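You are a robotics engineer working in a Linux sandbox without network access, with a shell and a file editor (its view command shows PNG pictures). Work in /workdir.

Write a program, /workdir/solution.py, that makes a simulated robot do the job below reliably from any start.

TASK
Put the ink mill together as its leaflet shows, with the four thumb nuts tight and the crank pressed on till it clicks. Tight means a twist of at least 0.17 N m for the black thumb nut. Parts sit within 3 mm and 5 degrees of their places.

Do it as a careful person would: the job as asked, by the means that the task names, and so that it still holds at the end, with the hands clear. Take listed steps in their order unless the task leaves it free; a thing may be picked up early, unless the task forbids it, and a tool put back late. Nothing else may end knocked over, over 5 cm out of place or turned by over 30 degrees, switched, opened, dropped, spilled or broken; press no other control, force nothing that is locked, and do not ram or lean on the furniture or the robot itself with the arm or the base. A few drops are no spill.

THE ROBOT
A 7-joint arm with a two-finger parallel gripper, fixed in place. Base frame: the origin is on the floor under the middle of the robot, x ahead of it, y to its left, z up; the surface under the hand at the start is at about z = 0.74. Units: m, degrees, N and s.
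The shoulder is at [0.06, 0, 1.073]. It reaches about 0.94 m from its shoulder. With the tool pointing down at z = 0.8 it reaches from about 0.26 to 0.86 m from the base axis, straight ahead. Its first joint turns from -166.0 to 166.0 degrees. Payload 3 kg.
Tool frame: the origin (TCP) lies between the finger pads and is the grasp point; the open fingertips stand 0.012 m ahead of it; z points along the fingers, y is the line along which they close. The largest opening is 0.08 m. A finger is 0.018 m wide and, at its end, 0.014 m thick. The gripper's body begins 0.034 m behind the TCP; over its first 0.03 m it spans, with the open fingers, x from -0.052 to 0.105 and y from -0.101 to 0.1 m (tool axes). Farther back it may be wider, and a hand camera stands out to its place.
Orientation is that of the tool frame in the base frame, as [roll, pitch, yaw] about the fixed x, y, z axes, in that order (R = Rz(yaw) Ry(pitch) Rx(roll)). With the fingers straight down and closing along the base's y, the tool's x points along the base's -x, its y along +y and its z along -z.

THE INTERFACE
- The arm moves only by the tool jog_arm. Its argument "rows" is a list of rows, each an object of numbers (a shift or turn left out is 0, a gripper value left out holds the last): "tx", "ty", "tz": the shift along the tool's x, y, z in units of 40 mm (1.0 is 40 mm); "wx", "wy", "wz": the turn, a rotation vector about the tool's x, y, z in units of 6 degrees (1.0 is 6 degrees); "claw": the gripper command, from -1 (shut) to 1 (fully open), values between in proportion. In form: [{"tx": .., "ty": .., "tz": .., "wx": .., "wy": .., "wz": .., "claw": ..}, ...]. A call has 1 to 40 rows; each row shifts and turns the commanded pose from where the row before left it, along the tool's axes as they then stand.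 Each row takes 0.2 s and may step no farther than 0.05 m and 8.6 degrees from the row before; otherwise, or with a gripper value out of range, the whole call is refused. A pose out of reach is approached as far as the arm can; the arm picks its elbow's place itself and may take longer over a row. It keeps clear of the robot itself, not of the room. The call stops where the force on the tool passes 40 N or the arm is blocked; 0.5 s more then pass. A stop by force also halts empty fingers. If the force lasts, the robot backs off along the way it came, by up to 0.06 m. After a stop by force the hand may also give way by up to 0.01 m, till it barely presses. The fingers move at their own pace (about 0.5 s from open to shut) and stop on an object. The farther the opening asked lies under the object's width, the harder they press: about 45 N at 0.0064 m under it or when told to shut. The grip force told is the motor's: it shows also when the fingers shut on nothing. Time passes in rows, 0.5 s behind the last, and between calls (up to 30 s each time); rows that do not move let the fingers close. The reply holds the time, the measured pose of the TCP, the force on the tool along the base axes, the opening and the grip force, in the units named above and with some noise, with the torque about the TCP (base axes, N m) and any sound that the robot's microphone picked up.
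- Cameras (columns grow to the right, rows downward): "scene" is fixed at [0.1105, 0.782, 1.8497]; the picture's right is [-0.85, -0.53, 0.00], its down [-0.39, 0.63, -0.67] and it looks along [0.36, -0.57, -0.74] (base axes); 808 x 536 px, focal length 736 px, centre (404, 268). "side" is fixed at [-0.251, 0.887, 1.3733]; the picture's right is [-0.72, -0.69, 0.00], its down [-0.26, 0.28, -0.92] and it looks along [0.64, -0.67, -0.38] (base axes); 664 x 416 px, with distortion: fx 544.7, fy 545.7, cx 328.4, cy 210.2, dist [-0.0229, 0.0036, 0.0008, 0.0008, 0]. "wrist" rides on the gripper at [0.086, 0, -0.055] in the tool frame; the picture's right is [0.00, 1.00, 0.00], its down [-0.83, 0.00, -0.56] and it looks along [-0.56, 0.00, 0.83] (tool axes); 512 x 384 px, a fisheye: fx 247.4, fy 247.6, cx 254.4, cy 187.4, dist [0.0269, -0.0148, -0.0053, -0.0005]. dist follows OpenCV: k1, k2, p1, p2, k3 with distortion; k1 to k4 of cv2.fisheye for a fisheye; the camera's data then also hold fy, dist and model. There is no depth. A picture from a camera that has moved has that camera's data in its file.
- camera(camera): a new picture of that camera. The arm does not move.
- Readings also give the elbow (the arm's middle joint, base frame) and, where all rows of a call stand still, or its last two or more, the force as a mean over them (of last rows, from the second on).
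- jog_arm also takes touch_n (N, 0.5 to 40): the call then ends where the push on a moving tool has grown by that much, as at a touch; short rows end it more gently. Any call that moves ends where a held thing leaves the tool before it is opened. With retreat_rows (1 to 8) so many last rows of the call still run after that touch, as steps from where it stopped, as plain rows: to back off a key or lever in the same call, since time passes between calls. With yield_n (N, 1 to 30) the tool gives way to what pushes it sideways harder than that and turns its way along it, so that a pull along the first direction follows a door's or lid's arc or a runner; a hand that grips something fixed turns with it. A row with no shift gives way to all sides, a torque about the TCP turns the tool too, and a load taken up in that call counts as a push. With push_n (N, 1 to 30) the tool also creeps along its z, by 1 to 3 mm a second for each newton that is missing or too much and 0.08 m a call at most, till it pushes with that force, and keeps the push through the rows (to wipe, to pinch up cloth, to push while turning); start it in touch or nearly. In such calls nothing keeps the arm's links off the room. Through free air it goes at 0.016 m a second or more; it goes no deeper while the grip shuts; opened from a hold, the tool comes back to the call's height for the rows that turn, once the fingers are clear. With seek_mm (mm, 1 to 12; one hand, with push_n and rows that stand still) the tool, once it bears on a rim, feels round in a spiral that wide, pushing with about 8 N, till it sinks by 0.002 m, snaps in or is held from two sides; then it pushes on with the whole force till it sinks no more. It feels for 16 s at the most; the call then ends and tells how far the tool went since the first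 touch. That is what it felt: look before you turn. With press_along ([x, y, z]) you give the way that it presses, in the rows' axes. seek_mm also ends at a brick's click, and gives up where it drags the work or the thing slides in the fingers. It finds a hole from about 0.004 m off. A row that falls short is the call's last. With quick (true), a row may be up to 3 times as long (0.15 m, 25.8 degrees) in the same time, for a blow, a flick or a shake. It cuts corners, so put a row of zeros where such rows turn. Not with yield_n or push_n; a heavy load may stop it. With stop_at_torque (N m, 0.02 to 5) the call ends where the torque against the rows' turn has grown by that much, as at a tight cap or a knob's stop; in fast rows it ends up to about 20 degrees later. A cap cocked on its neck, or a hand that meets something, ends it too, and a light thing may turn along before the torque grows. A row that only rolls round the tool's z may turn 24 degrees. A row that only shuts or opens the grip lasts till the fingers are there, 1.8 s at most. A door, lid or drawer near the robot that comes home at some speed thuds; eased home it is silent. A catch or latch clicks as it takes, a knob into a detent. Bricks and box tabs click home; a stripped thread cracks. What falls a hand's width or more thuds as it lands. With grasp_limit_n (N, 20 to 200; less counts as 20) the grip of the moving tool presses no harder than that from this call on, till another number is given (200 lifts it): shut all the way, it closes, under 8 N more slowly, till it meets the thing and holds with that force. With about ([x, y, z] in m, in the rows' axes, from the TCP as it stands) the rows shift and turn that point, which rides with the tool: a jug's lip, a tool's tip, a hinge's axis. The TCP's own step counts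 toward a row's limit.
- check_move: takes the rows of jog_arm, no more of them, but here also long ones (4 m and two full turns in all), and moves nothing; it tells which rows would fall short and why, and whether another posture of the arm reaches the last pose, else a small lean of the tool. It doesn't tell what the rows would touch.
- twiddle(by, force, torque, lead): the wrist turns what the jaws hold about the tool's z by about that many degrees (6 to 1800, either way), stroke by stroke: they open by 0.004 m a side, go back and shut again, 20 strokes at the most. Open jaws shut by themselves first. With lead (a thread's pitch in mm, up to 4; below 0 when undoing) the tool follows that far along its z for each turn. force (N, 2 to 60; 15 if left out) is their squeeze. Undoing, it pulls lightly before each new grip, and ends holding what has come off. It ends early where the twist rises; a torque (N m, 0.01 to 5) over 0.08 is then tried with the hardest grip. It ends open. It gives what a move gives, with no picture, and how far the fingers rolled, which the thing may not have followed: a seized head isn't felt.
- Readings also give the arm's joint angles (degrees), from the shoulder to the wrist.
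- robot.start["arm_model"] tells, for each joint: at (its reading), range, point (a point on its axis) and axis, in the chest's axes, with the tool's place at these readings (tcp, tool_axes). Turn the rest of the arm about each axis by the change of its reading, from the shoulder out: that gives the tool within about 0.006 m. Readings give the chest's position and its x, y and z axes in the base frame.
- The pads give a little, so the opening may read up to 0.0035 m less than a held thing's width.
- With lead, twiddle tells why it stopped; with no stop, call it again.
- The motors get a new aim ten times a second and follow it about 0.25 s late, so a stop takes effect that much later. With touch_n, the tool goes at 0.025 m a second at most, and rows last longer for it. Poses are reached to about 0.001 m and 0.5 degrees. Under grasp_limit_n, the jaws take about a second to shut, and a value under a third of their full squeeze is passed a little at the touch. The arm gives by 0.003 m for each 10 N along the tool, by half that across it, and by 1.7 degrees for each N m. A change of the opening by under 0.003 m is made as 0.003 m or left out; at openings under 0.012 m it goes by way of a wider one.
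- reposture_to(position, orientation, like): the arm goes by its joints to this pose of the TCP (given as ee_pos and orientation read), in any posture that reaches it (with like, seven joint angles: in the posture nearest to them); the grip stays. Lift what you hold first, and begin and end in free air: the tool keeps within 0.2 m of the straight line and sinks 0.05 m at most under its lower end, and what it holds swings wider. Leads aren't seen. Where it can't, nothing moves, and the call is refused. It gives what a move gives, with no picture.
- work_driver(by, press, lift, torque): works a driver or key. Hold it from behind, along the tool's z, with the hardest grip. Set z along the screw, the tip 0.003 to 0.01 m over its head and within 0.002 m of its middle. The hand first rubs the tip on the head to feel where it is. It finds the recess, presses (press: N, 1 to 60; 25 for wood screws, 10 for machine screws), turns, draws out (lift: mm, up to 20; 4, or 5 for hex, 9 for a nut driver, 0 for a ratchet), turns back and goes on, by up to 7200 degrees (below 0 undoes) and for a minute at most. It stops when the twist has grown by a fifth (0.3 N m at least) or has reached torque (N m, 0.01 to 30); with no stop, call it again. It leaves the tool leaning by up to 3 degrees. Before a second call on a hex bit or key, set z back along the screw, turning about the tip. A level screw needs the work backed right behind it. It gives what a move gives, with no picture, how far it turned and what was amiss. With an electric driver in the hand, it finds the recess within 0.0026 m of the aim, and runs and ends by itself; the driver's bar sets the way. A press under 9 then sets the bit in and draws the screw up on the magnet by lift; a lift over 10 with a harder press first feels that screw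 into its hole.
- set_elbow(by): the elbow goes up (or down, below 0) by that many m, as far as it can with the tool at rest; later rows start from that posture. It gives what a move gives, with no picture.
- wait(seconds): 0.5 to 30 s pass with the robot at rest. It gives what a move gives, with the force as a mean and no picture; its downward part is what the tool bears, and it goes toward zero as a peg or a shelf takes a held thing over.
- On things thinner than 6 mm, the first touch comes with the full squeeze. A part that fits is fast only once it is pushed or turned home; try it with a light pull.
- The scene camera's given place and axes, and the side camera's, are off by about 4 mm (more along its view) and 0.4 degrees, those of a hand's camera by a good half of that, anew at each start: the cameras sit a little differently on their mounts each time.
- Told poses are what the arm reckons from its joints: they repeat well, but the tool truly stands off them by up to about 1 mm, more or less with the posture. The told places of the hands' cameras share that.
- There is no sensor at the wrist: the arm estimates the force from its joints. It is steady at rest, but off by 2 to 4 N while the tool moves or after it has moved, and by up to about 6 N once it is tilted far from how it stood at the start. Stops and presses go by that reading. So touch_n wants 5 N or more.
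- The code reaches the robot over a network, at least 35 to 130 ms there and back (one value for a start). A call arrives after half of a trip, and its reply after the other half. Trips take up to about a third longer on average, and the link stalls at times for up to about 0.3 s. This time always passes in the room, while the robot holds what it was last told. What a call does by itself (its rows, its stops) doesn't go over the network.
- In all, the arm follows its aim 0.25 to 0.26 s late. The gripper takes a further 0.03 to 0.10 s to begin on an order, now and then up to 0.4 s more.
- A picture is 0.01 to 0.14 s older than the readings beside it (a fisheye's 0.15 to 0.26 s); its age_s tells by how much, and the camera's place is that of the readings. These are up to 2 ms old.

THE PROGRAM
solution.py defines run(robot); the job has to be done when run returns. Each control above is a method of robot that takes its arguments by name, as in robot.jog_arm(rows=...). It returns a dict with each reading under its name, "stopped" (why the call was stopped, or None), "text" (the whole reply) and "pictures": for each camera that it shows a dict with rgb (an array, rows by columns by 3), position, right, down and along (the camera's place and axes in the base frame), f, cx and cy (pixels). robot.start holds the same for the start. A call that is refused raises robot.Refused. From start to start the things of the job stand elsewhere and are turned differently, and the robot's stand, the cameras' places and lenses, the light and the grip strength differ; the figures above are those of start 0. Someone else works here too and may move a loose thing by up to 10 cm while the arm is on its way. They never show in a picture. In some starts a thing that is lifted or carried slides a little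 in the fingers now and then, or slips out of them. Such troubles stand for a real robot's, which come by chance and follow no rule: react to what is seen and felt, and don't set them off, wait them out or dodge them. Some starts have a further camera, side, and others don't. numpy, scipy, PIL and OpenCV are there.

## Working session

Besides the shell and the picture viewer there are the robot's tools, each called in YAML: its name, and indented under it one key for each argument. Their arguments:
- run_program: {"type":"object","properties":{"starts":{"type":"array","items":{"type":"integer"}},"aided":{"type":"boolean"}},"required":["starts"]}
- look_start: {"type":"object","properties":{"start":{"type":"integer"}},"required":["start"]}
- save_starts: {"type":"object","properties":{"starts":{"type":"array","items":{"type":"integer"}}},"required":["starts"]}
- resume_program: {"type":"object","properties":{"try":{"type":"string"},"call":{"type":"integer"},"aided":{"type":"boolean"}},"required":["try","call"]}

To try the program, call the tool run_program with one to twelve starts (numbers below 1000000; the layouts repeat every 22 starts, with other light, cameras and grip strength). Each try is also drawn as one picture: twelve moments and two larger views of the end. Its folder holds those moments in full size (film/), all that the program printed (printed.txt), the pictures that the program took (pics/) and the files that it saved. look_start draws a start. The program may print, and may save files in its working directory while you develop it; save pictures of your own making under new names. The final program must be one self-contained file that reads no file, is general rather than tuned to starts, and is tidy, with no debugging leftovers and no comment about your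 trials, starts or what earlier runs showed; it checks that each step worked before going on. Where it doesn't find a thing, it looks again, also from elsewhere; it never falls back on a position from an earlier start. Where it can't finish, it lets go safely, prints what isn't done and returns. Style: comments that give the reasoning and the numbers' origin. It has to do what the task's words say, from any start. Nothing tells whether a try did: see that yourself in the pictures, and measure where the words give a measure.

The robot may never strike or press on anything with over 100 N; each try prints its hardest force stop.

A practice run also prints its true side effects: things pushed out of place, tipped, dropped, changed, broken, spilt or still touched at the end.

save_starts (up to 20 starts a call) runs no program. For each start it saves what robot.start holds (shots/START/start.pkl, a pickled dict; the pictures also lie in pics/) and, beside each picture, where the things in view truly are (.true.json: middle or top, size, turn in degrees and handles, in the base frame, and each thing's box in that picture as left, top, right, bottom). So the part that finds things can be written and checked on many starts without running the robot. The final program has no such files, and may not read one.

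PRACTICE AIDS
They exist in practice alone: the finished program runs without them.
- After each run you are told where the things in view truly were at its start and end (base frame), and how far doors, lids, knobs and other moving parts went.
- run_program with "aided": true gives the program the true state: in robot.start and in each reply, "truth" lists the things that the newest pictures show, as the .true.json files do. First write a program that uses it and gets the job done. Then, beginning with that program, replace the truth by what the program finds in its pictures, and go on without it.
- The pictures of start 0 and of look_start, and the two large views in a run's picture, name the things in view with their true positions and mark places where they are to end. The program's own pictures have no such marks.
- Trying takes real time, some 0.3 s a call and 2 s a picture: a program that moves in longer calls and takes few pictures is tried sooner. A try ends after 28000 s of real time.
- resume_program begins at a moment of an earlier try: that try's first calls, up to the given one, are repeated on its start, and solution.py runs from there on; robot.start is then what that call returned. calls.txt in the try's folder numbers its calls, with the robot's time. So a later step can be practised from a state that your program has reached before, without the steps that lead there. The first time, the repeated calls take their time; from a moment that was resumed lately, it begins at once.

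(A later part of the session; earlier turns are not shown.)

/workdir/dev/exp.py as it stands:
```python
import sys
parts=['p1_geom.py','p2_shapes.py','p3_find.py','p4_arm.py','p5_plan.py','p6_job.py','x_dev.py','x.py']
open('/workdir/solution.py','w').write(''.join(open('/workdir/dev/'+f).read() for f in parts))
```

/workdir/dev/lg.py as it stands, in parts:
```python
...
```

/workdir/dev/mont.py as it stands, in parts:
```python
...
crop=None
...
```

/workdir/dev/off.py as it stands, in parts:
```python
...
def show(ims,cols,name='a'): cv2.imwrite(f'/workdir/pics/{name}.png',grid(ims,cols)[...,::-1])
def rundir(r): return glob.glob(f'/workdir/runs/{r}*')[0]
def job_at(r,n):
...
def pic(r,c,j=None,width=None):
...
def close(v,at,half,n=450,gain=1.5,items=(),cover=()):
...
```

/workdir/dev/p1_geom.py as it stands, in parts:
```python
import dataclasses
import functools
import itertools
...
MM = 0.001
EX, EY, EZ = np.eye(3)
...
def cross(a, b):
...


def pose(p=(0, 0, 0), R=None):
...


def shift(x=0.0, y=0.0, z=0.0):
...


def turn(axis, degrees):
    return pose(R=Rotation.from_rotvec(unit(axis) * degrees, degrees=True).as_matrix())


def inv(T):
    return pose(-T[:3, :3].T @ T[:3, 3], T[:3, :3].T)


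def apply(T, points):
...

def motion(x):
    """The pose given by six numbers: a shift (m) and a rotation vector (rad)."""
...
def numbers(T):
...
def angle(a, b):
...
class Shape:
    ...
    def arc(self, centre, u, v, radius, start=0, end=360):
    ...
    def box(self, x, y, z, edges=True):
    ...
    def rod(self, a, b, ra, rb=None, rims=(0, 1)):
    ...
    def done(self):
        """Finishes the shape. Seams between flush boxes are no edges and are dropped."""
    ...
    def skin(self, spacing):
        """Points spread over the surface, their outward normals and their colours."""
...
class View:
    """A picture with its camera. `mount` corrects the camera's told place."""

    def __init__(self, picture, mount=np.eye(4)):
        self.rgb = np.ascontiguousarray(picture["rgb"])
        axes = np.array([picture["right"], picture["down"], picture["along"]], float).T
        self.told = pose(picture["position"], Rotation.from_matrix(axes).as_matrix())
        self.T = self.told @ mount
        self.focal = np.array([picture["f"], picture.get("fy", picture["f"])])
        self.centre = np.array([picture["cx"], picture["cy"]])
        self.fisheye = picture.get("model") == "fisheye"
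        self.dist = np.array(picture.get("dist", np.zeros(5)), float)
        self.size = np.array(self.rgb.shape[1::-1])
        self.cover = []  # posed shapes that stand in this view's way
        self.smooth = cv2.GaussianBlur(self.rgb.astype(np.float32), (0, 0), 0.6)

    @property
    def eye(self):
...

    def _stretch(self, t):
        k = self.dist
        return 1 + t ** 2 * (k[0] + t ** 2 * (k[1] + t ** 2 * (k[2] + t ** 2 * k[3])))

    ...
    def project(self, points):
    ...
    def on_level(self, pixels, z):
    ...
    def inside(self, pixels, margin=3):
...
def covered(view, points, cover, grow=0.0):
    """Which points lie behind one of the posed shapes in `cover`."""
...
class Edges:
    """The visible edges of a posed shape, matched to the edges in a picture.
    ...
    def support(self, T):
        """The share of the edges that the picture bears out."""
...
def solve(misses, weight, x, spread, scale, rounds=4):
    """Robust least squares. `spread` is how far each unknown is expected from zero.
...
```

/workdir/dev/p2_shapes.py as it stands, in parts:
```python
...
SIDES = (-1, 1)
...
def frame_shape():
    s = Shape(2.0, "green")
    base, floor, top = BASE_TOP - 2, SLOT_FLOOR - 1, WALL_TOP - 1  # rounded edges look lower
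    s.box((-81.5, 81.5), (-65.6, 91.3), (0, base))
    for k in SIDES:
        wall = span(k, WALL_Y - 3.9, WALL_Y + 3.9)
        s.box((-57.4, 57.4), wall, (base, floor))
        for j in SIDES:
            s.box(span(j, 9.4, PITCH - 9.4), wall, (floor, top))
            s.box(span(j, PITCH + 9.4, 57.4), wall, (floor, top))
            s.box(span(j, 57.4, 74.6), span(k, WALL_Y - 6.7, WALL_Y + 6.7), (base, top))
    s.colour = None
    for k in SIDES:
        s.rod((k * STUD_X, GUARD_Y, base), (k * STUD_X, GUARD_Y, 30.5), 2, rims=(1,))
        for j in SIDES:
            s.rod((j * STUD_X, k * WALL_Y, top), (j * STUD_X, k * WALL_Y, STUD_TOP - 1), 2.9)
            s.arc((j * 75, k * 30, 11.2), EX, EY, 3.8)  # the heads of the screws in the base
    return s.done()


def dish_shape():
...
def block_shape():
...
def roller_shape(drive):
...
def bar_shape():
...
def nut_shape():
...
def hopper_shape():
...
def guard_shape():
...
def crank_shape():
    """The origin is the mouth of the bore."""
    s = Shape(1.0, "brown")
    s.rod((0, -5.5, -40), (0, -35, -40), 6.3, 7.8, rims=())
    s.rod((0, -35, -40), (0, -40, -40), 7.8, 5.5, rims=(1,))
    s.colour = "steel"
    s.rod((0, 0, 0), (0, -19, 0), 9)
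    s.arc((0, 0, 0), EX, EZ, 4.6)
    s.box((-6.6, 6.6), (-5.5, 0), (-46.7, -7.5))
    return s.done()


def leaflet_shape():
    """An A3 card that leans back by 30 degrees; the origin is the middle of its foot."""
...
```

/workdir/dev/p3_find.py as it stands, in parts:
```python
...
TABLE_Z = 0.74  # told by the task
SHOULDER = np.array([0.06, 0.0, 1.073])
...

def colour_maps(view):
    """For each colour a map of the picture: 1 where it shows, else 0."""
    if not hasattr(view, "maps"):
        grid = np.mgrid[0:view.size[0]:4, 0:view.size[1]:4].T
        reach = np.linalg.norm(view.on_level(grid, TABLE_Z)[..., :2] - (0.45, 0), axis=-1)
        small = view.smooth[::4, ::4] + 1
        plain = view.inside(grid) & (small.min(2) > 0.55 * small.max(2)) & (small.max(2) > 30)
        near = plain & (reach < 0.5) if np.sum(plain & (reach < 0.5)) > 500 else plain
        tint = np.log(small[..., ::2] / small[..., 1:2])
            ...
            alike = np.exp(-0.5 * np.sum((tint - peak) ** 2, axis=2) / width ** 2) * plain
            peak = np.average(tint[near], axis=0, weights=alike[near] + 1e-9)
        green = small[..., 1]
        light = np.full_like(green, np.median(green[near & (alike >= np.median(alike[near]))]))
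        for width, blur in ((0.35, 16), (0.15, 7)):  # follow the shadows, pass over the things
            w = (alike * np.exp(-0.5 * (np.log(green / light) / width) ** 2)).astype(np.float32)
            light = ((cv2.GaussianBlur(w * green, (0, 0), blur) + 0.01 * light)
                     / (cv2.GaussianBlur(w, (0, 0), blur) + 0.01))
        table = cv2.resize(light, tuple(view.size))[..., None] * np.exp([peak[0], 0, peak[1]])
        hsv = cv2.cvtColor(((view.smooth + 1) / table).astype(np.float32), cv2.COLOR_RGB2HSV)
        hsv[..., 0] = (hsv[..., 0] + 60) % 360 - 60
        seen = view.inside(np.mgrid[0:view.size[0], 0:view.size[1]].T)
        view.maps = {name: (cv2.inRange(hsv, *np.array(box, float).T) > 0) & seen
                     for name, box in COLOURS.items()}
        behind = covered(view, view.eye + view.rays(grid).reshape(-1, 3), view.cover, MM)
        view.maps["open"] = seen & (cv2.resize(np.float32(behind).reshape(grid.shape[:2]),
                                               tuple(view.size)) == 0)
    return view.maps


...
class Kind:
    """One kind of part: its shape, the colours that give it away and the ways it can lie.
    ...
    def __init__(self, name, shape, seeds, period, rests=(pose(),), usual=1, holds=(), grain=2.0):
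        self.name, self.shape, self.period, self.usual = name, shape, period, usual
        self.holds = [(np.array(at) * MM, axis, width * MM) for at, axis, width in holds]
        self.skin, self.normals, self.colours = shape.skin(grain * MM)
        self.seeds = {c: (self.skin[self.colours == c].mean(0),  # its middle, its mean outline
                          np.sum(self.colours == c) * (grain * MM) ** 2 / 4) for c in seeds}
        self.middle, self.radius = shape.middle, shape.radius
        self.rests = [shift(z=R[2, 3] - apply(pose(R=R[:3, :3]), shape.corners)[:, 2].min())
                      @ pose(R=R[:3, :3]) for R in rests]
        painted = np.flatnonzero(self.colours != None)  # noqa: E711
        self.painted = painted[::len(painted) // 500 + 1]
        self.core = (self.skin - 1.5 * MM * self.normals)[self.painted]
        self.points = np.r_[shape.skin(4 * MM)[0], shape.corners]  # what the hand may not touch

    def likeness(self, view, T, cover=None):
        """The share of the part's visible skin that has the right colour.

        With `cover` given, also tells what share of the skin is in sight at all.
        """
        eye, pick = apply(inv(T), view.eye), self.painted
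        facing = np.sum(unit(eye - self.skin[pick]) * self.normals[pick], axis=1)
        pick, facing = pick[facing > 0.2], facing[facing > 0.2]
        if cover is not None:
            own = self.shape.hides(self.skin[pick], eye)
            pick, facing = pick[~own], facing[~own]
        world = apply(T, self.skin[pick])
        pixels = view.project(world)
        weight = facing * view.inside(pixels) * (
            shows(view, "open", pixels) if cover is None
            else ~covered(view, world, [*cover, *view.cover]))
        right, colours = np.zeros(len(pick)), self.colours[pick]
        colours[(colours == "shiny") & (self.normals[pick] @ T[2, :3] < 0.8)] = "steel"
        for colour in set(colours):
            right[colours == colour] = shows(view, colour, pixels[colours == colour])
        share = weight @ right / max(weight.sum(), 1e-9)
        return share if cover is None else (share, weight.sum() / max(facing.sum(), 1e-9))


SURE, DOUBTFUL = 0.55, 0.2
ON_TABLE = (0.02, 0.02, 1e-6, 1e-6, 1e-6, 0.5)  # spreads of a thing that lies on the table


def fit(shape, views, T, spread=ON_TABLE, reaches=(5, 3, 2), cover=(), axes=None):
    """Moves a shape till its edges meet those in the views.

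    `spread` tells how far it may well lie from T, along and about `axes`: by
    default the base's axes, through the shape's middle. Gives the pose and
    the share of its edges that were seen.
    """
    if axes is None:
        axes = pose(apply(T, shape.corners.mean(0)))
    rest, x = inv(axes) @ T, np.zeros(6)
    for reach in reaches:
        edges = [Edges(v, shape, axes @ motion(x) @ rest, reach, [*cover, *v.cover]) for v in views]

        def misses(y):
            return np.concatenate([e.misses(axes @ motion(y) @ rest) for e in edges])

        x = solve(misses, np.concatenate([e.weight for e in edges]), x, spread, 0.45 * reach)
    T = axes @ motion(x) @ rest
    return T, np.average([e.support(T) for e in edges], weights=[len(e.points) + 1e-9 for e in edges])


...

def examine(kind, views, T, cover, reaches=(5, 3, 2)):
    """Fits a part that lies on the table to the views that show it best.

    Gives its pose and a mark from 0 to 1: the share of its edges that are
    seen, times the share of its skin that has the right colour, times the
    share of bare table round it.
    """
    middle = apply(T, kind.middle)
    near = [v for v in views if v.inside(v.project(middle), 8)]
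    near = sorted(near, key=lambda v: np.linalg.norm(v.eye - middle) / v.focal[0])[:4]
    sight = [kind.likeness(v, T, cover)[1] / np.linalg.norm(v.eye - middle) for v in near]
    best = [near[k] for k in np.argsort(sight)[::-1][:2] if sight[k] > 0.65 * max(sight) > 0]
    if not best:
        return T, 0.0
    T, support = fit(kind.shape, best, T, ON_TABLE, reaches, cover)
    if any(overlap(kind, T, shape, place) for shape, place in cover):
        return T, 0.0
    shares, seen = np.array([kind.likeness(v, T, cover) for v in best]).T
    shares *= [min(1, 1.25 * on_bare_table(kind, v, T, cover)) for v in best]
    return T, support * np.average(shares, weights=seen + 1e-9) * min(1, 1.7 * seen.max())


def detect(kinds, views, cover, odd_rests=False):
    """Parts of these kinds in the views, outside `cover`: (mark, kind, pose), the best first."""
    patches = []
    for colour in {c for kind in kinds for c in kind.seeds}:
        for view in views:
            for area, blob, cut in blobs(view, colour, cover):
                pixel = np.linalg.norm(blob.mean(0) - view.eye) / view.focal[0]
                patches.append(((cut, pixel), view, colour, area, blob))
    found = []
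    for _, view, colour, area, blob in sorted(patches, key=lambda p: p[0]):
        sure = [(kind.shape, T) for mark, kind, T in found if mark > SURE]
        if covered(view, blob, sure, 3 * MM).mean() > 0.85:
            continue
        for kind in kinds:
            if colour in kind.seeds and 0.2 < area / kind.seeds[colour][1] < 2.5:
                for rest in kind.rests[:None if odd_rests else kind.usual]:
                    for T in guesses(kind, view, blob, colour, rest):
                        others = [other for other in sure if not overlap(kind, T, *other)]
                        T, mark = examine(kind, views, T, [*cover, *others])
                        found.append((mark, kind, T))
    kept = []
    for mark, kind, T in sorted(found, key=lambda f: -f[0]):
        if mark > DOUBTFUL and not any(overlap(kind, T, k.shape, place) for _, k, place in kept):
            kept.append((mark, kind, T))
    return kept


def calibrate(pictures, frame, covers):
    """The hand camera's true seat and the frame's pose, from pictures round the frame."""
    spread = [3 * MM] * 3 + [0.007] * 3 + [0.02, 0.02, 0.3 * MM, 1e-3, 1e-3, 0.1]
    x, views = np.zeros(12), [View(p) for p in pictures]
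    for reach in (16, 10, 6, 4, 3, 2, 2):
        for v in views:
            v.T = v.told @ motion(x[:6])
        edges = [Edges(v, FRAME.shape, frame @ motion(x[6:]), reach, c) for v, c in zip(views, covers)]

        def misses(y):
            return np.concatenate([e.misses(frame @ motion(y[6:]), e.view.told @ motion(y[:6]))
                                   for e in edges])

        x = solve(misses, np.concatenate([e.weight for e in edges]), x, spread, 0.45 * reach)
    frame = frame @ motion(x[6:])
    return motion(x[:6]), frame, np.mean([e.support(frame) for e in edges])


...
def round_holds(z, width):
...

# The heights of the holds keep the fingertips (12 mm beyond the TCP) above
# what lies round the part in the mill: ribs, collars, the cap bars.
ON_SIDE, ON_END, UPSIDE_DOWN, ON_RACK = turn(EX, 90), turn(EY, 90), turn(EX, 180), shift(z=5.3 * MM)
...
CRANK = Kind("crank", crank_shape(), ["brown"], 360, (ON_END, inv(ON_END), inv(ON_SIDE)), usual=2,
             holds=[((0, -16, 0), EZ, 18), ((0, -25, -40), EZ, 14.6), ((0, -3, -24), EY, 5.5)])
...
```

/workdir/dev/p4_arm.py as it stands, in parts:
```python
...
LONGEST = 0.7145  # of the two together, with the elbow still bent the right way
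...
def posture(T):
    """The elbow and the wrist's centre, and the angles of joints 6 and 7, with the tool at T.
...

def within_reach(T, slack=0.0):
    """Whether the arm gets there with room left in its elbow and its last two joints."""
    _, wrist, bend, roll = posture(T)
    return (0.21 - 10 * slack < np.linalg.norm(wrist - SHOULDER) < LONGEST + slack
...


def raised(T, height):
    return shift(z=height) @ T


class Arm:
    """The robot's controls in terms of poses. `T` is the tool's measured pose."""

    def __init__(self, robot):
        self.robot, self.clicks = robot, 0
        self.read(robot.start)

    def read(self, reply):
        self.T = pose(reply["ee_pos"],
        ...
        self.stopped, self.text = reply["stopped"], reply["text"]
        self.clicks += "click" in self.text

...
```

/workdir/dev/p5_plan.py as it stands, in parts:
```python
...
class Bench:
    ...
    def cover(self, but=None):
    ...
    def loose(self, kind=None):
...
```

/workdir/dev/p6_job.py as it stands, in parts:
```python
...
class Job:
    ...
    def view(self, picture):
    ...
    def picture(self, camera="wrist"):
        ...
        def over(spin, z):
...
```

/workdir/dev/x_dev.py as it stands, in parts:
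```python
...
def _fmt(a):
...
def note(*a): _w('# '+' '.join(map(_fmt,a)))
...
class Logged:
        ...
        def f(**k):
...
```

```bash
cd /workdir/dev; python mont.py 013_start9 3 212,200,600,500,0.85 s582near s588near s593held; python lg.py 013_start9 596 712 '#' | cut -c1-150 | head -60
```

```text
# close look crank 0.564 [0.0 2.4 0.8 | -0.3 0.0 -0.0]
# take 0.0119 False 0.018 0.032 [0.51 -34.1 0.754 0 -0 47.8] skew 0.101 [16 0 5.05]
# gripped 0.017 [0.0 0.9 0.0 | 0.0 -0.1 0.1]
# in hand 0.017 0.811 [-1.1 -0.2 2.0 | 0.3 -0.1 -0.5] 0.858 [-1.0 -0.2 1.9 | 0.6 -1.1 -0.1]
# in hand 0.017 0.735 [0.3 -0.0 0.0 | 0.0 -0.1 0.2] 0.752 [1.3 -0.2 -1.1 | 0.9 -1.3 1.2]
# close look crank 0.712 [0.0 1.6 0.3 | 0.1 -0.0 -0.0]
# take 0.0187 False 0.018 0.032 [0.511 -34 0.754 0 -0 48.1] skew 0.183 [16 5.55e-14 7.04]
# gripped 0.017 [-0.3 -0.4 -0.2 | -0.0 0.1 0.4]
# in hand 0.017 0.826 [-1.6 -0.2 0.4 | 0.2 -0.4 -0.6] 0.875 [-1.5 -0.2 -0.1 | 0.6 -2.1 -0.5]
# in hand 0.017 0.751 [0.2 -0.1 -0.1 | 0.1 -0.2 -0.1] 0.742 [1.4 -0.3 -1.5 | 1.1 -2.0 1.0]
# close look crank 0.744 [-0.0 0.6 0.2 | -0.2 -0.0 0.0]
# take 0.00666 False 0.018 0.032 [0.512 -33.8 0.754 0 -0 48.9] skew 0.0551 [16 5.55e-14 7.57]
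# gripped 0.017 [-0.6 -0.0 0.1 | -0.1 0.2 0.0]
# in hand 0.017 0.876 [-1.1 -0.2 -0.0 | 0.1 -0.2 -0.3] 0.859 [-0.8 -0.3 -0.6 | 0.6 -1.4 0.0]
# in hand 0.017 0.716 [0.3 -0.1 -0.2 | 0.1 -0.0 -0.0] 0.724 [1.4 -0.3 -1.4 | 1.1 -1.4 0.9]
# close look crank 0.773 [0.0 0.8 0.1 | -0.4 0.0 -0.0]
# take 0.0142 False 0.018 0.032 [0.512 -33.8 0.754 0 -0 48.8] skew 0.133 [16 5.55e-14 7.5]
# gripped 0.017 [0.0 -1.0 0.2 | -0.1 0.2 -0.0]
# in hand 0.017 0.819 [-1.2 -0.0 0.5 | 0.4 -0.4 -0.8] 0.909 [-1.1 0.0 0.1 | 0.9 -2.1 -0.7]
# in hand 0.017 0.756 [0.3 -0.0 -0.2 | 0.2 -0.2 -0.0] 0.732 [0.9 -0.1 -0.9 | 0.8 -1.2 0.6]
# close look crank 0.693 [-0.0 1.1 0.0 | -0.4 -0.0 0.0]
# take 0.0212 False 0.018 0.032 [0.512 -33.8 0.754 0 -0 49] skew 0.178 [16 -5.55e-14 7.89]
# gripped 0.017 [-0.2 0.1 -0.7 | -0.2 -0.2 -0.1]
# in hand 0.017 0.884 [-1.3 -0.1 -0.2 | 0.2 -0.3 -0.4] 0.905 [-1.3 -0.1 -0.6 | 0.6 -1.9 -0.3]
# in hand 0.017 0.724 [0.3 -0.1 -0.2 | 0.1 -0.2 -0.0] 0.718 [1.0 -0.2 -0.9 | 0.8 -1.1 0.7]
# close look crank 0.766 [0.0 0.9 -0.4 | -0.6 0.0 -0.0]
# take 0.0125 False 0.018 0.032 [0.511 -33.7 0.754 0 -0 48.8] skew 0.113 [16 -5.55e-14 7.89]
# gripped 0.017 [0.2 -0.7 0.4 | -0.1 -0.2 0.2]
# in hand 0.017 0.879 [-0.8 -0.2 -0.1 | 0.2 -0.1 -0.4] 0.859 [-0.4 -0.2 -0.7 | 0.7 -1.2 -0.1]
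# in hand 0.017 0.722 [0.3 -0.1 -0.2 | 0.1 -0.1 0.0] 0.77 [1.6 -0.3 -1.6 | 1.3 -1.5 1.3]
# close look crank 0.719 [0.0 1.4 -0.1 | -0.1 0.0 0.0]
# take 0.0233 False 0.018 0.032 [0.512 -33.8 0.754 0 -0 49.2] skew 0.211 [16 0 7.35]
# gripped 0.017 [0.7 0.5 0.4 | 0.1 -0.1 -0.2]
# in hand 0.017 0.831 [-1.6 0.0 0.6 | 0.3 -0.3 -0.5] 0.89 [-1.7 0.0 0.2 | 0.8 -1.9 -0.5]
# in hand 0.017 0.692 [0.3 -0.1 -0.1 | 0.1 -0.1 -0.0] 0.687 [0.9 -0.2 -0.8 | 0.8 -1.1 0.6]
# close look crank 0.767 [0.0 1.4 -0.4 | -0.5 0.0 -0.0]
# take 1.79 True 0.018 0.026 [0.512 -33.7 0.755 -7.56 6.54 49.1] skew 0.0734 [15.5 0 12.3]
# gripped 0.017 [0.0 -0.2 -0.4 | 0.0 0.1 -0.0]
# in hand 0.017 0.9 [-0.8 0.0 -0.2 | 0.1 -0.2 -0.4] 0.89 [-0.7 0.1 -0.3 | 0.3 -0.7 -0.4]
# in hand 0.017 0.92 [-0.1 0.1 -0.0 | 0.1 -0.2 -0.0] 0.932 [0.4 0.2 -0.5 | 0.8 -0.8 0.6]
# frame 0.912 [-0.7 0.4 -1.0 | -0.1 0.0 0.1]
# felt 15.5 [-15.1 0.1 -3.2 | -0.1 -0.1 -0.1] [-0.5 -3.2 0.1]
# sought -1.63 [1.3 -1.1 1.7 | -0.6 -1.7 0.9] [3.1 -4.2 -1.5]
# clicks 0
# frame 0.702 [0.1 -0.0 -0.3 | -0.0 -0.0 0.1]
# seated 1 -0.685 (1 0.355) [-0.1 0.7 -2.7 | -0.6 0.1 0.4]
```

View /workdir/pics/a.png

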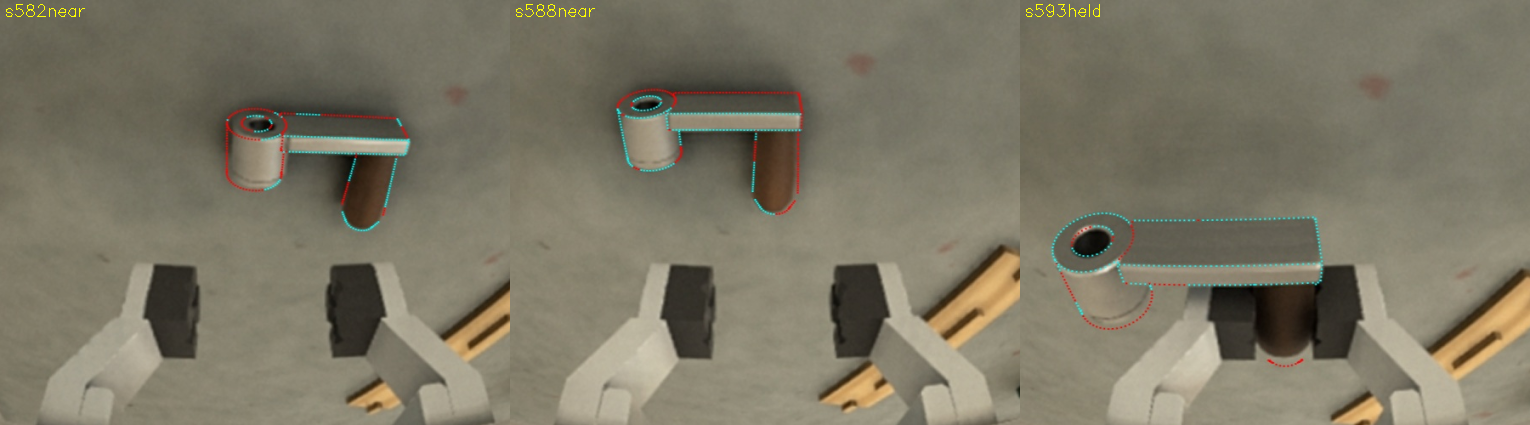

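```bash
cd /workdir/dev; cat > t.py <<'E'
from off import *
r='013_start9'; j=job_at(r,18); p=j.bench.loose(CRANK)[0]
vs=[pic(r,c,j) for c in (582,588)]
ims=[]
FREE=(0.01,0.01,0.01,0.2,0.2,0.3)
T0,m=examine(CRANK,vs,p.T,[],(14,8,4,2)); print(m,_fmt(numbers(inv(p.T)@T0)))
T,s=fit(CRANK.shape,vs,T0,FREE,(5,3,2,2)); print(s,_fmt(numbers(inv(T0)@T)),T[:3,:3],T[2,3]-.74)
for v in vs:
    at=apply(T,CRANK.middle)
    ims+=[close(v,at,0.04,500,1.6),close(v,at,0.04,500,1.6,[(CRANK.shape,T)])]
show(ims,4)
E
python t.py
```

```text
Traceback (most recent call last):
  File "/workdir/dev/t.py", line 6, in <module>
    T0,m=examine(CRANK,vs,p.T,[],(14,8,4,2)); print(m,_fmt(numbers(inv(p.T)@T0)))
                                                      ^^^^
NameError: name '_fmt' is not defined
```

View /workdir/pics/a.png

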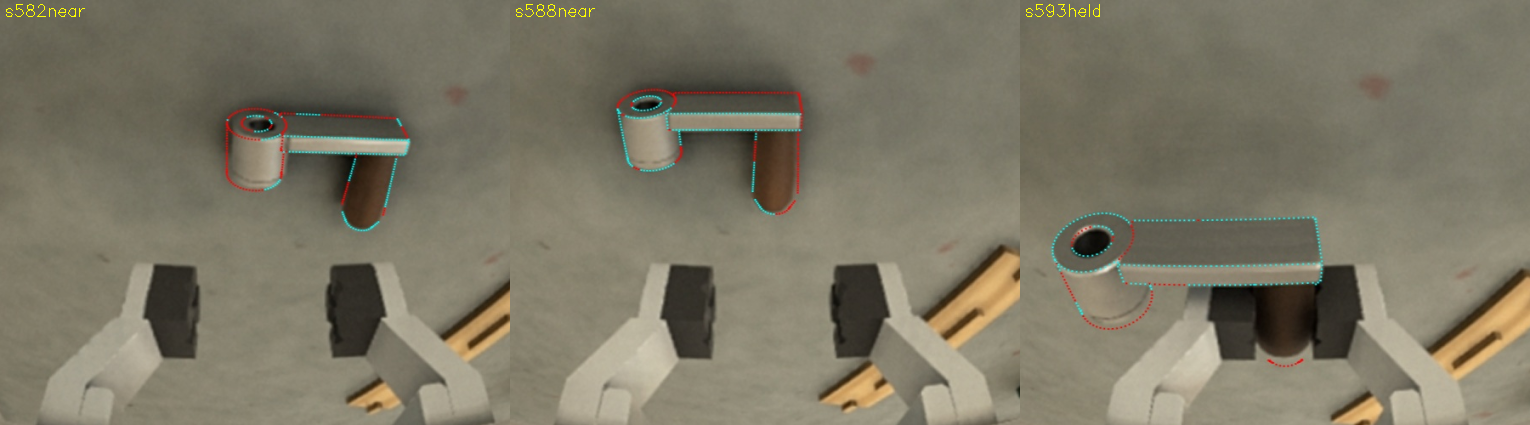

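```bash
cd /workdir/dev; echo "fmt=_fmt" >> off.py; sed -i 's/_fmt/fmt/g' t.py; python t.py
```

```text
0.5359931732367175 [-0.0 2.8 -0.7 | -2.8 0.0 0.0]
0.8175958228511641 [-2.3 -1.5 -0.3 | -1.1 1.4 0.7] [[-0.02 -0.98  0.2 ]
 [ 0.02 -0.2  -0.98]
 [ 1.   -0.01  0.02]] 0.006662216200406967
```

View /workdir/pics/a.png

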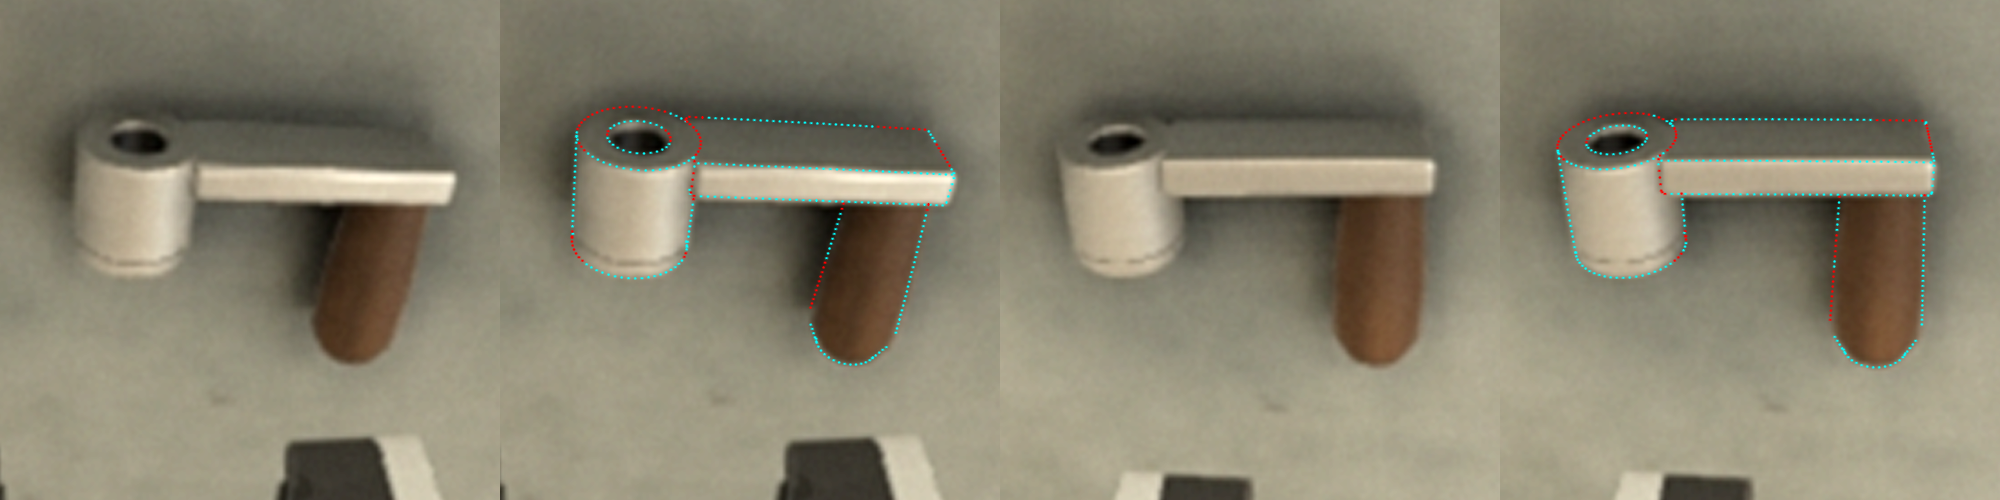

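```bash
cd /workdir/dev; cat > t.py <<'E'
from off import *
for r,last in (('013_start9',588),('013_start0',646),('013_start13',760),('013_start7',280)):
    j=job_at(r,6); ps=j.bench.loose(CRANK)
    if not ps: continue
    p=ps[0]; at=apply(p.T,CRANK.middle)
    cs=[int(f[-7:-4]) for f in sorted(glob.glob(rundir(r)+'/c[0-9]*.pkl'))]
    vs=[]
    for c in cs:
        if c>last: break
        v=pic(r,c,j)
        if v.fisheye and np.linalg.norm(v.eye-at)<0.33 and v.inside(v.project(at),20) and CRANK.likeness(v,p.T,j.bench.cover(p))[1]>0.9 and CRANK.likeness(v,p.T)>0.5: vs.append((np.linalg.norm(v.eye-at),c,v))
    vs=sorted(vs,key=lambda x:x[0])[:8]; print(r,[(round(a,2),c) for a,c,_ in vs]); vs=[v for _,_,v in vs]
    if not vs: continue
    T=p.T; x=np.zeros(7); m=CRANK.middle; ax=pose(at)
    for reach in (8,5,3,2,2):
        U=lambda y: ax@motion(y[:6])@inv(ax)@T
        E=[Edges(v,CRANK.shape,U(x),reach,v.cover) for v in vs]
        x=solve(lambda y:np.concatenate([e.misses(U(y),points=m+(e.points-m)*(1+y[6])) for e in E]),np.concatenate([e.weight for e in E]),x,(.01,.01,.01,.2,.2,.3,.1),0.45*reach)
    V=U(x); print('  scale',x[6].round(3),'mid z',(apply(V,m)[2]-.74)*1000,'up',V[2,:3]*57.3,[round(e.support(V),2) for e in E])
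E
python t.py; grep -n "close look crank" /workdir/runs/013_start0/log.txt; python lg.py 013_start0 640 666 '#'
```

```text
013_start9 [(np.float64(0.14), 588), (np.float64(0.14), 582), (np.float64(0.25), 565)]
  scale -0.004 mid z 6.287374103314924 up [57.26 -1.25  1.74] [np.float64(0.82), np.float64(0.82), np.float64(0.67)]
013_start0 [(np.float64(0.13), 639), (np.float64(0.14), 634), (np.float64(0.22), 641), (np.float64(0.3), 20)]
  scale 0.026 mid z 2.533820062420311 up [56.95 -2.52  5.84] [np.float64(0.0), np.float64(0.37), np.float64(0.0), np.float64(0.75)]
013_start13 [(np.float64(0.16), 595), (np.float64(0.17), 227), (np.float64(0.19), 36), (np.float64(0.19), 404), (np.float64(0.21), 43), (np.float64(0.22), 38), (np.float64(0.22), 195), (np.float64(0.23), 658)]
  scale -0.015 mid z 6.305643493822455 up [57.29 -1.04 -0.31] [np.float64(0.78), np.float64(0.79), np.float64(0.62), np.float64(0.82), np.float64(0.7), np.float64(0.72), np.float64(0.56), np.float64(0.69)]
013_start7 [(np.float64(0.15), 209), (np.float64(0.16), 22), (np.float64(0.18), 149), (np.float64(0.19), 144), (np.float64(0.24), 169), (np.float64(0.29), 124), (np.float64(0.29), 217), (np.float64(0.29), 18)]
  scale -0.014 mid z 6.849872523805978 up [57.27 -1.16  1.57] [np.float64(0.75), np.float64(0.72), np.float64(0.8), np.float64(0.66), np.float64(0.7), np.float64(0.76), np.float64(0.69), np.float64(0.74)]
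1008:# close look crank 0.625 [-0.0 1.1 -1.5 | 0.9 -0.0 0.0]
1029:# close look crank 0.819 [-0.0 0.8 0.2 | -1.8 -0.0 0.0]
# in hand 0.0136 0.511 [-0.4 -0.1 0.8 | 0.2 -0.0 -0.4] 0.543 [-0.6 0.0 1.2 | 1.7 -0.6 0.4]
# close look crank 0.819 [-0.0 0.8 0.2 | -1.8 -0.0 0.0]
# take 0.967 True 0.018 0.032 [0.398 -34.7 0.754 0 -0 185] skew 0.0475 [-16 -1.56e-14 6.94]
# gripped 0.017 [0.3 0.0 -0.3 | -0.2 -0.1 -0.1]
# in hand 0.017 0.696 [-0.4 0.2 -0.1 | -0.2 -0.0 -0.1] 0.731 [-0.1 -0.1 -0.6 | -1.4 -0.4 -1.0]
# in hand 0.017 0.67 [0.3 0.3 -0.6 | -0.2 -0.0 0.3] 0.743 [0.4 0.6 -1.2 | -0.6 0.9 0.7]
# frame 0.405 [0.7 0.1 -0.0 | 0.0 -0.0 -0.0]
# felt 12.9 [12.9 0.0 0.1 | 0.2 0.3 0.0] [-1.8 -1.9 1]
# sought -2.46 [-2.5 1.9 0.8 | 0.1 0.7 0.9] [-0.7 -2.1 0.4]
# clicks 0
# frame 0.285 [0.6 0.2 0.5 | 0.1 0.0 -0.1]
# seated 0.587 -0.709 (0.889 1) [0.7 0.7 -0.7 | 0.6 0.3 -0.6]
```

```bash
cd /workdir/dev; mkdir -p old; cp p?_*.py x_dev.py old/; python - <<'E'
import re
s=open('p1_geom.py').read()
s=s.replace('''    """A picture with its camera. `mount` corrects the camera's told place."""

    def __init__(self, picture, mount=np.eye(4)):
        self.rgb = np.ascontiguousarray(picture["rgb"])
''','''    """A picture with its camera.

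    `mount` corrects the camera's told place; `tint` is its colour cast, if that is known.
    """

    def __init__(self, picture, mount=np.eye(4), tint=None):
        self.rgb, self.tint = np.ascontiguousarray(picture["rgb"]), tint
''')
s=s.replace('''    def _stretch(self, t):''','''    def grid(self, step=1):
        return np.mgrid[0:self.size[0]:step, 0:self.size[1]:step].T

    def _stretch(self, t):''')
s=s.replace('''def turn(axis, degrees):''','''def raised(T, height):
    return shift(z=height) @ T


def turn(axis, degrees):''')
s=s.replace('''def inv(T):''','''def about(point, R):
    """The turn R, made about a point instead of the origin."""
    return pose(point) @ R @ pose(-point)


def inv(T):''')
s=s.replace('import dataclasses\n','import contextlib\nimport dataclasses\n')
open('p1_geom.py','w').write(s)

s=open('p2_shapes.py').read()
a=s.index('    s.rod((0, -5.5, -40)'); b=s.index('    return s.done()',a)
s=s[:a]+'''    s.rod((0, -5.5, -39.6), (0, -34.6, -39.6), 6.2, 7.7, rims=())
    s.rod((0, -34.6, -39.6), (0, -39.6, -39.6), 7.7, 5.5, rims=(1,))
    s.colour = "steel"
    s.rod((0, 0, 0), (0, -18.8, 0), 8.9)
    s.arc((0, 0, 0), EX, EZ, 4.5)
    s.box((-6.5, 6.5), (-5.5, 0), (-46.2, -7.5))
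'''+s[b:]
open('p2_shapes.py','w').write(s)

s=open('p3_find.py').read()
a=s.index('def colour_maps(view):'); b=s.index('        table = cv2.resize(light')
s=s[:a]+'''def tints(view):
    """Red and blue against green (logarithms) at every fourth pixel, and where these may be the table's."""
    grid, small = view.grid(4), view.smooth[::4, ::4] + 1
    plain = view.inside(grid) & (small.min(2) > 0.55 * small.max(2)) & (small.max(2) > 30)
    near = plain & (np.linalg.norm(view.on_level(grid, TABLE_Z)[..., :2] - (0.45, 0), axis=-1) < 0.5)
    return np.log(small[..., ::2] / small[..., 1:2]), plain, near if near.sum() > 500 else plain


def table_tint(view):
    """In a wide view the table has the commonest plain colour: climbs to the peak of the tints."""
    tint, _, near = tints(view)
    peak = np.median(tint[near], axis=0)
    for width in (0.1, 0.06, 0.04):
        weights = np.exp(-0.5 * np.sum((tint[near] - peak) ** 2, axis=1) / width ** 2)
        peak = np.average(tint[near], axis=0, weights=weights + 1e-9)
    return peak


def colour_maps(view):
    """For each colour a map of the picture that tells where it shows; "open" is what isn't covered."""
    if not hasattr(view, "maps"):
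        peak = table_tint(view) if view.tint is None else view.tint
        tint, plain, near = tints(view)
        grey = np.exp(-0.5 * np.sum((tint - peak) ** 2, axis=2) / 0.04 ** 2) * plain
        grid, green = view.grid(4), view.smooth[::4, ::4, 1] + 1
        light = np.full_like(green, np.median(green[grey * near >= 0.5 * np.max(grey * near)]))
        for width, blur in ((0.35, 16), (0.15, 7)):  # follow the shadows, pass over the things
            w = (grey * np.exp(-0.5 * (np.log(green / light) / width) ** 2)).astype(np.float32)
            light = ((cv2.GaussianBlur(w * green, (0, 0), blur) + 0.01 * light)
                     / (cv2.GaussianBlur(w, (0, 0), blur) + 0.01))
'''+s[b:]
s=s.replace("seen = view.inside(np.mgrid[0:view.size[0], 0:view.size[1]].T)","seen = view.inside(view.grid())")
s=s.replace('''        self.middle, self.radius = shape.middle, shape.radius
''','''        self.middle, self.radius = shape.middle, shape.radius
        self.centre = self.skin.mean(0)  # near enough its centre of mass
''')
s=s.replace('''    def likeness(self, view''','''    def on_table(self, T):
        """The pose moved up or down till the part touches the table."""
        return raised(T, TABLE_Z - apply(T, self.shape.corners)[:, 2].min())

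    def tilt(self, T):
        """By how many degrees the part lies off its usual rests."""
        return min(angle(T[2, :3], rest[2, :3]) for rest in self.rests[:self.usual])

    def rests_about(self, T, axis):
        """The turns about a level axis after which the part lies still on the table.

        These are the lows of its centre of mass. With each comes how far it
        could be tipped either way and still fall back. All are in degrees.
        """
        angles = np.arange(-180, 180)
        arms = (self.shape.corners - self.centre) @ T[:3, :3].T
        height = -(np.outer(np.cos(np.radians(angles)), arms[:, 2])
                   + np.outer(np.sin(np.radians(angles)), arms @ cross(EZ, axis))).min(1)
        rising = np.roll(height, -1) > height
        highs = angles[np.roll(rising, 1) & ~rising]
        return [(low, ((low - highs) % 360).min(), ((highs - low) % 360).min())
                for low in angles[rising & ~np.roll(rising, 1)]]

    def likeness(self, view''')
s=s.replace('''SURE, DOUBTFUL = 0.55, 0.2
ON_TABLE = (0.02, 0.02, 1e-6, 1e-6, 1e-6, 0.5)  # spreads of a thing that lies on the table
''','''# A find's mark is a product of three shares (see `examine`): over SURE each is
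# about 0.8 or more; under LIKELY, 0.7 each, it is taken for a brush or a shadow.
SURE, LIKELY = 0.55, 0.33

# How far a thing may be from where it is expected: along x, y, z (m) and about them (rad).
ON_TABLE = (0.02, 0.02, 1e-6, 1e-6, 1e-6, 0.5)
PROPPED = (0.01, 0.01, 0.01, 0.2, 0.2, 0.3)  # it has fallen against another thing
NARROW, WIDE = (5, 3, 2), (14, 8, 4, 2, 2)  # how many pixels away edges are sought, round by round
''')
s=s.replace("def fit(shape, views, T, spread=ON_TABLE, reaches=(5, 3, 2), cover=(), axes=None):","def fit(shape, views, T, spread=ON_TABLE, reaches=NARROW, cover=(), axes=None):")
s=s.replace("def examine(kind, views, T, cover, reaches=(5, 3, 2)):","def examine(kind, views, T, cover, reaches=NARROW, spread=ON_TABLE):")
s=s.replace("fit(kind.shape, best, T, ON_TABLE, reaches, cover)","fit(kind.shape, best, T, spread, reaches, cover)")
s=s.replace('''def detect(kinds, views, cover, odd_rests=False):
    """Parts of these kinds in the views, outside `cover`: (mark, kind, pose), the best first."""
''','''def examine_fallen(kind, views, T, cover, reaches=NARROW):
    """As `examine`, for a part that may also lean on something. That has to fit clearly better."""
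    flat, mark = examine(kind, views, T, cover, reaches)
    if mark < 0.7:
        propped, other = examine(kind, views, flat, cover, WIDE, PROPPED)
        low = apply(propped, kind.shape.corners)[:, 2].min() - TABLE_Z
        if -0.003 < low < 0.025 and 0.8 * other > mark:
            return propped, 0.8 * other
    return flat, mark


def detect(kinds, views, cover, fallen=False):
    """Parts of these kinds in the views, outside `cover`: (mark, kind, pose), the best first.

    Parts that have `fallen` may lie any way up.
    """
''')
s=s.replace("kind.rests[:None if odd_rests else kind.usual]","kind.rests[:None if fallen else kind.usual]")
s=s.replace("                        T, mark = examine(kind, views, T, [*cover, *others])\n","                        T, mark = (examine_fallen if fallen else examine)(\n                            kind, views, T, [*cover, *others])\n")
s=s.replace("if mark > DOUBTFUL and","if mark > 0.6 * LIKELY and")
s=s.replace('''def calibrate(pictures''','''def identify(kind, views, T, cover):
    """Makes sure from close views how a part lies near T: as thought, end for end, or another way up."""
    middle = apply(T, kind.middle)
    found = [examine_fallen(kind, views, about(middle, turn(EZ, a)) @ T, cover, WIDE) for a in (0, 180)]
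    found += [(other, mark) for mark, _, other in detect([kind], views, cover, fallen=True)
              if np.linalg.norm(apply(other, kind.middle) - middle) < kind.radius + 0.01]
    note("identify", [(f[1], kind.tilt(f[0])) for f in found])  #DEV
    return max(found, key=lambda f: f[1])


def calibrate(pictures''')
a=s.index('# The heights of the holds keep')
s=s[:a]+'''ON_SIDE, ON_END, UPSIDE_DOWN = turn(EX, 90), turn(EY, 90), turn(EX, 180)
ON_RACK, ON_ARM = shift(z=5.3 * MM), shift(z=-2.4 * MM)  # the crank lies on its arm, not its hub
LEAFLET = Kind("leaflet", leaflet_shape(), [], 360, grain=10)
FRAME = Kind("frame", frame_shape(), ["green"], 360, grain=4)

# The heights of the holds keep the fingertips (12 mm beyond the TCP) above
# what lies round the part in the mill: ribs, collars, the cap bars. The later
# holds are for parts that are hemmed in or have fallen over.
DISH = Kind("dish", dish_shape(), ["blue"], 180, (pose(), UPSIDE_DOWN), holds=[
    ((0, 0, 20.5), EX, 54), *[((0, k * 38.7, 18), EY, 2.5) for k in SIDES],
    *[((k * 25.7, 0, 18), EX, 2.5) for k in SIDES], ((0, 0, 4), EX, 53)])
BLOCK = Kind("bearing block", block_shape(), ["brass"], 180, (pose(), ON_SIDE, ON_END, UPSIDE_DOWN),
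             holds=[((0, 0, 15), EY, 14.8), ((0, 0, 14), EX, 25.8)], grain=1.5)
ROLLER = Kind("white roller", roller_shape(False), ["white"], 360, (ON_RACK, pose()),
              holds=[((0, 4, 4), EX, 36.4), ((0, 0, 21.5), EY, 55)])
DRIVE = Kind("drive roller", roller_shape(True), ["brown"], 360, (ON_RACK, pose()),
             holds=[((0, 0, 21.5), EY, 55), ((0, 4, 4), EX, 36.4)])
BAR = Kind("cap bar", bar_shape(), ["shiny"], 180, (pose(), ON_SIDE), holds=[
    ((0, 0, 15.5), EY, 14), *[((k * 42, 0, 14), EY, 14) for k in SIDES],
    *[((0, 0, z), EX, 41.6) for z in (25.5, 21)], ((0, 0, 6), EZ, 12)])
NUT = Kind("thumb nut", nut_shape(), ["black"], 0, (pose(), UPSIDE_DOWN, ON_SIDE, turn(EX, 46.5)),
           holds=round_holds(14.5, 23.4))
HOPPER = Kind("hopper", hopper_shape(), ["copper"], 180, (pose(), turn(EY, 68), UPSIDE_DOWN),
              holds=round_holds(33, 42) + [((0, k * 45, 12), EX, 26) for k in SIDES])
GUARD = Kind("guard", guard_shape(), ["red"], 360, (pose(), ON_SIDE, inv(ON_SIDE)), grain=3, holds=[
    ((0, 0, 75), EY, 15.8), *[((k * 62, 0, 70), EY, 15.8) for k in SIDES],
    *[((k * 66.2, 0, z), EX, 13.4) for k in SIDES for z in (10, 50)]])
CRANK = Kind("crank", crank_shape(), ["brown"], 360,
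             (ON_ARM @ ON_END, ON_ARM @ inv(ON_END), inv(ON_SIDE)), usual=2, holds=[
                 ((0, -17, 0), EZ, 17.8), ((0, -19.5, 0), EZ, 17.8), ((0, -25, -39.6), EZ, 14.5),
                 ((0, -3, -24), EY, 5.5), ((0, -14, 0), EX, 17.8)])
WANTED = {DISH: 1, BLOCK: 6, ROLLER: 2, DRIVE: 1, BAR: 2, NUT: 4, HOPPER: 1, GUARD: 1, CRANK: 1}
'''
open('p3_find.py','w').write(s)

s=open('p4_arm.py').read()
a=s.index('def within_reach'); b=s.index('class Arm:')
s=s[:a]+'''def within_reach(T, slack=0):
    """Whether the arm gets there with room left in its elbow and its last two joints.

    A slack of 1 loosens the limits a little, one of -1 tightens them.
    """
    _, wrist, bend, roll = posture(T)
    return (0.21 - 0.02 * slack < np.linalg.norm(wrist - SHOULDER) < LONGEST + 0.002 * slack
            and -5 < bend < 160 and abs(roll + 45) < 147 + 10 * slack)


'''+s[b:]
s=s.replace("self.robot, self.clicks = robot, 0","self.robot, self.clicks = robot, 0").replace('self.clicks += "click" in self.text','self.clicks += "snap" in self.text or "click" in self.text')
open('p4_arm.py','w').write(s)
E
grep -n "self.joints\|\.joints" p*.py
```

```text
p4_arm.py:79:        self.width, self.joints, self.elbow = reply["width"], reply["joint angles"], reply["elbow"]
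```

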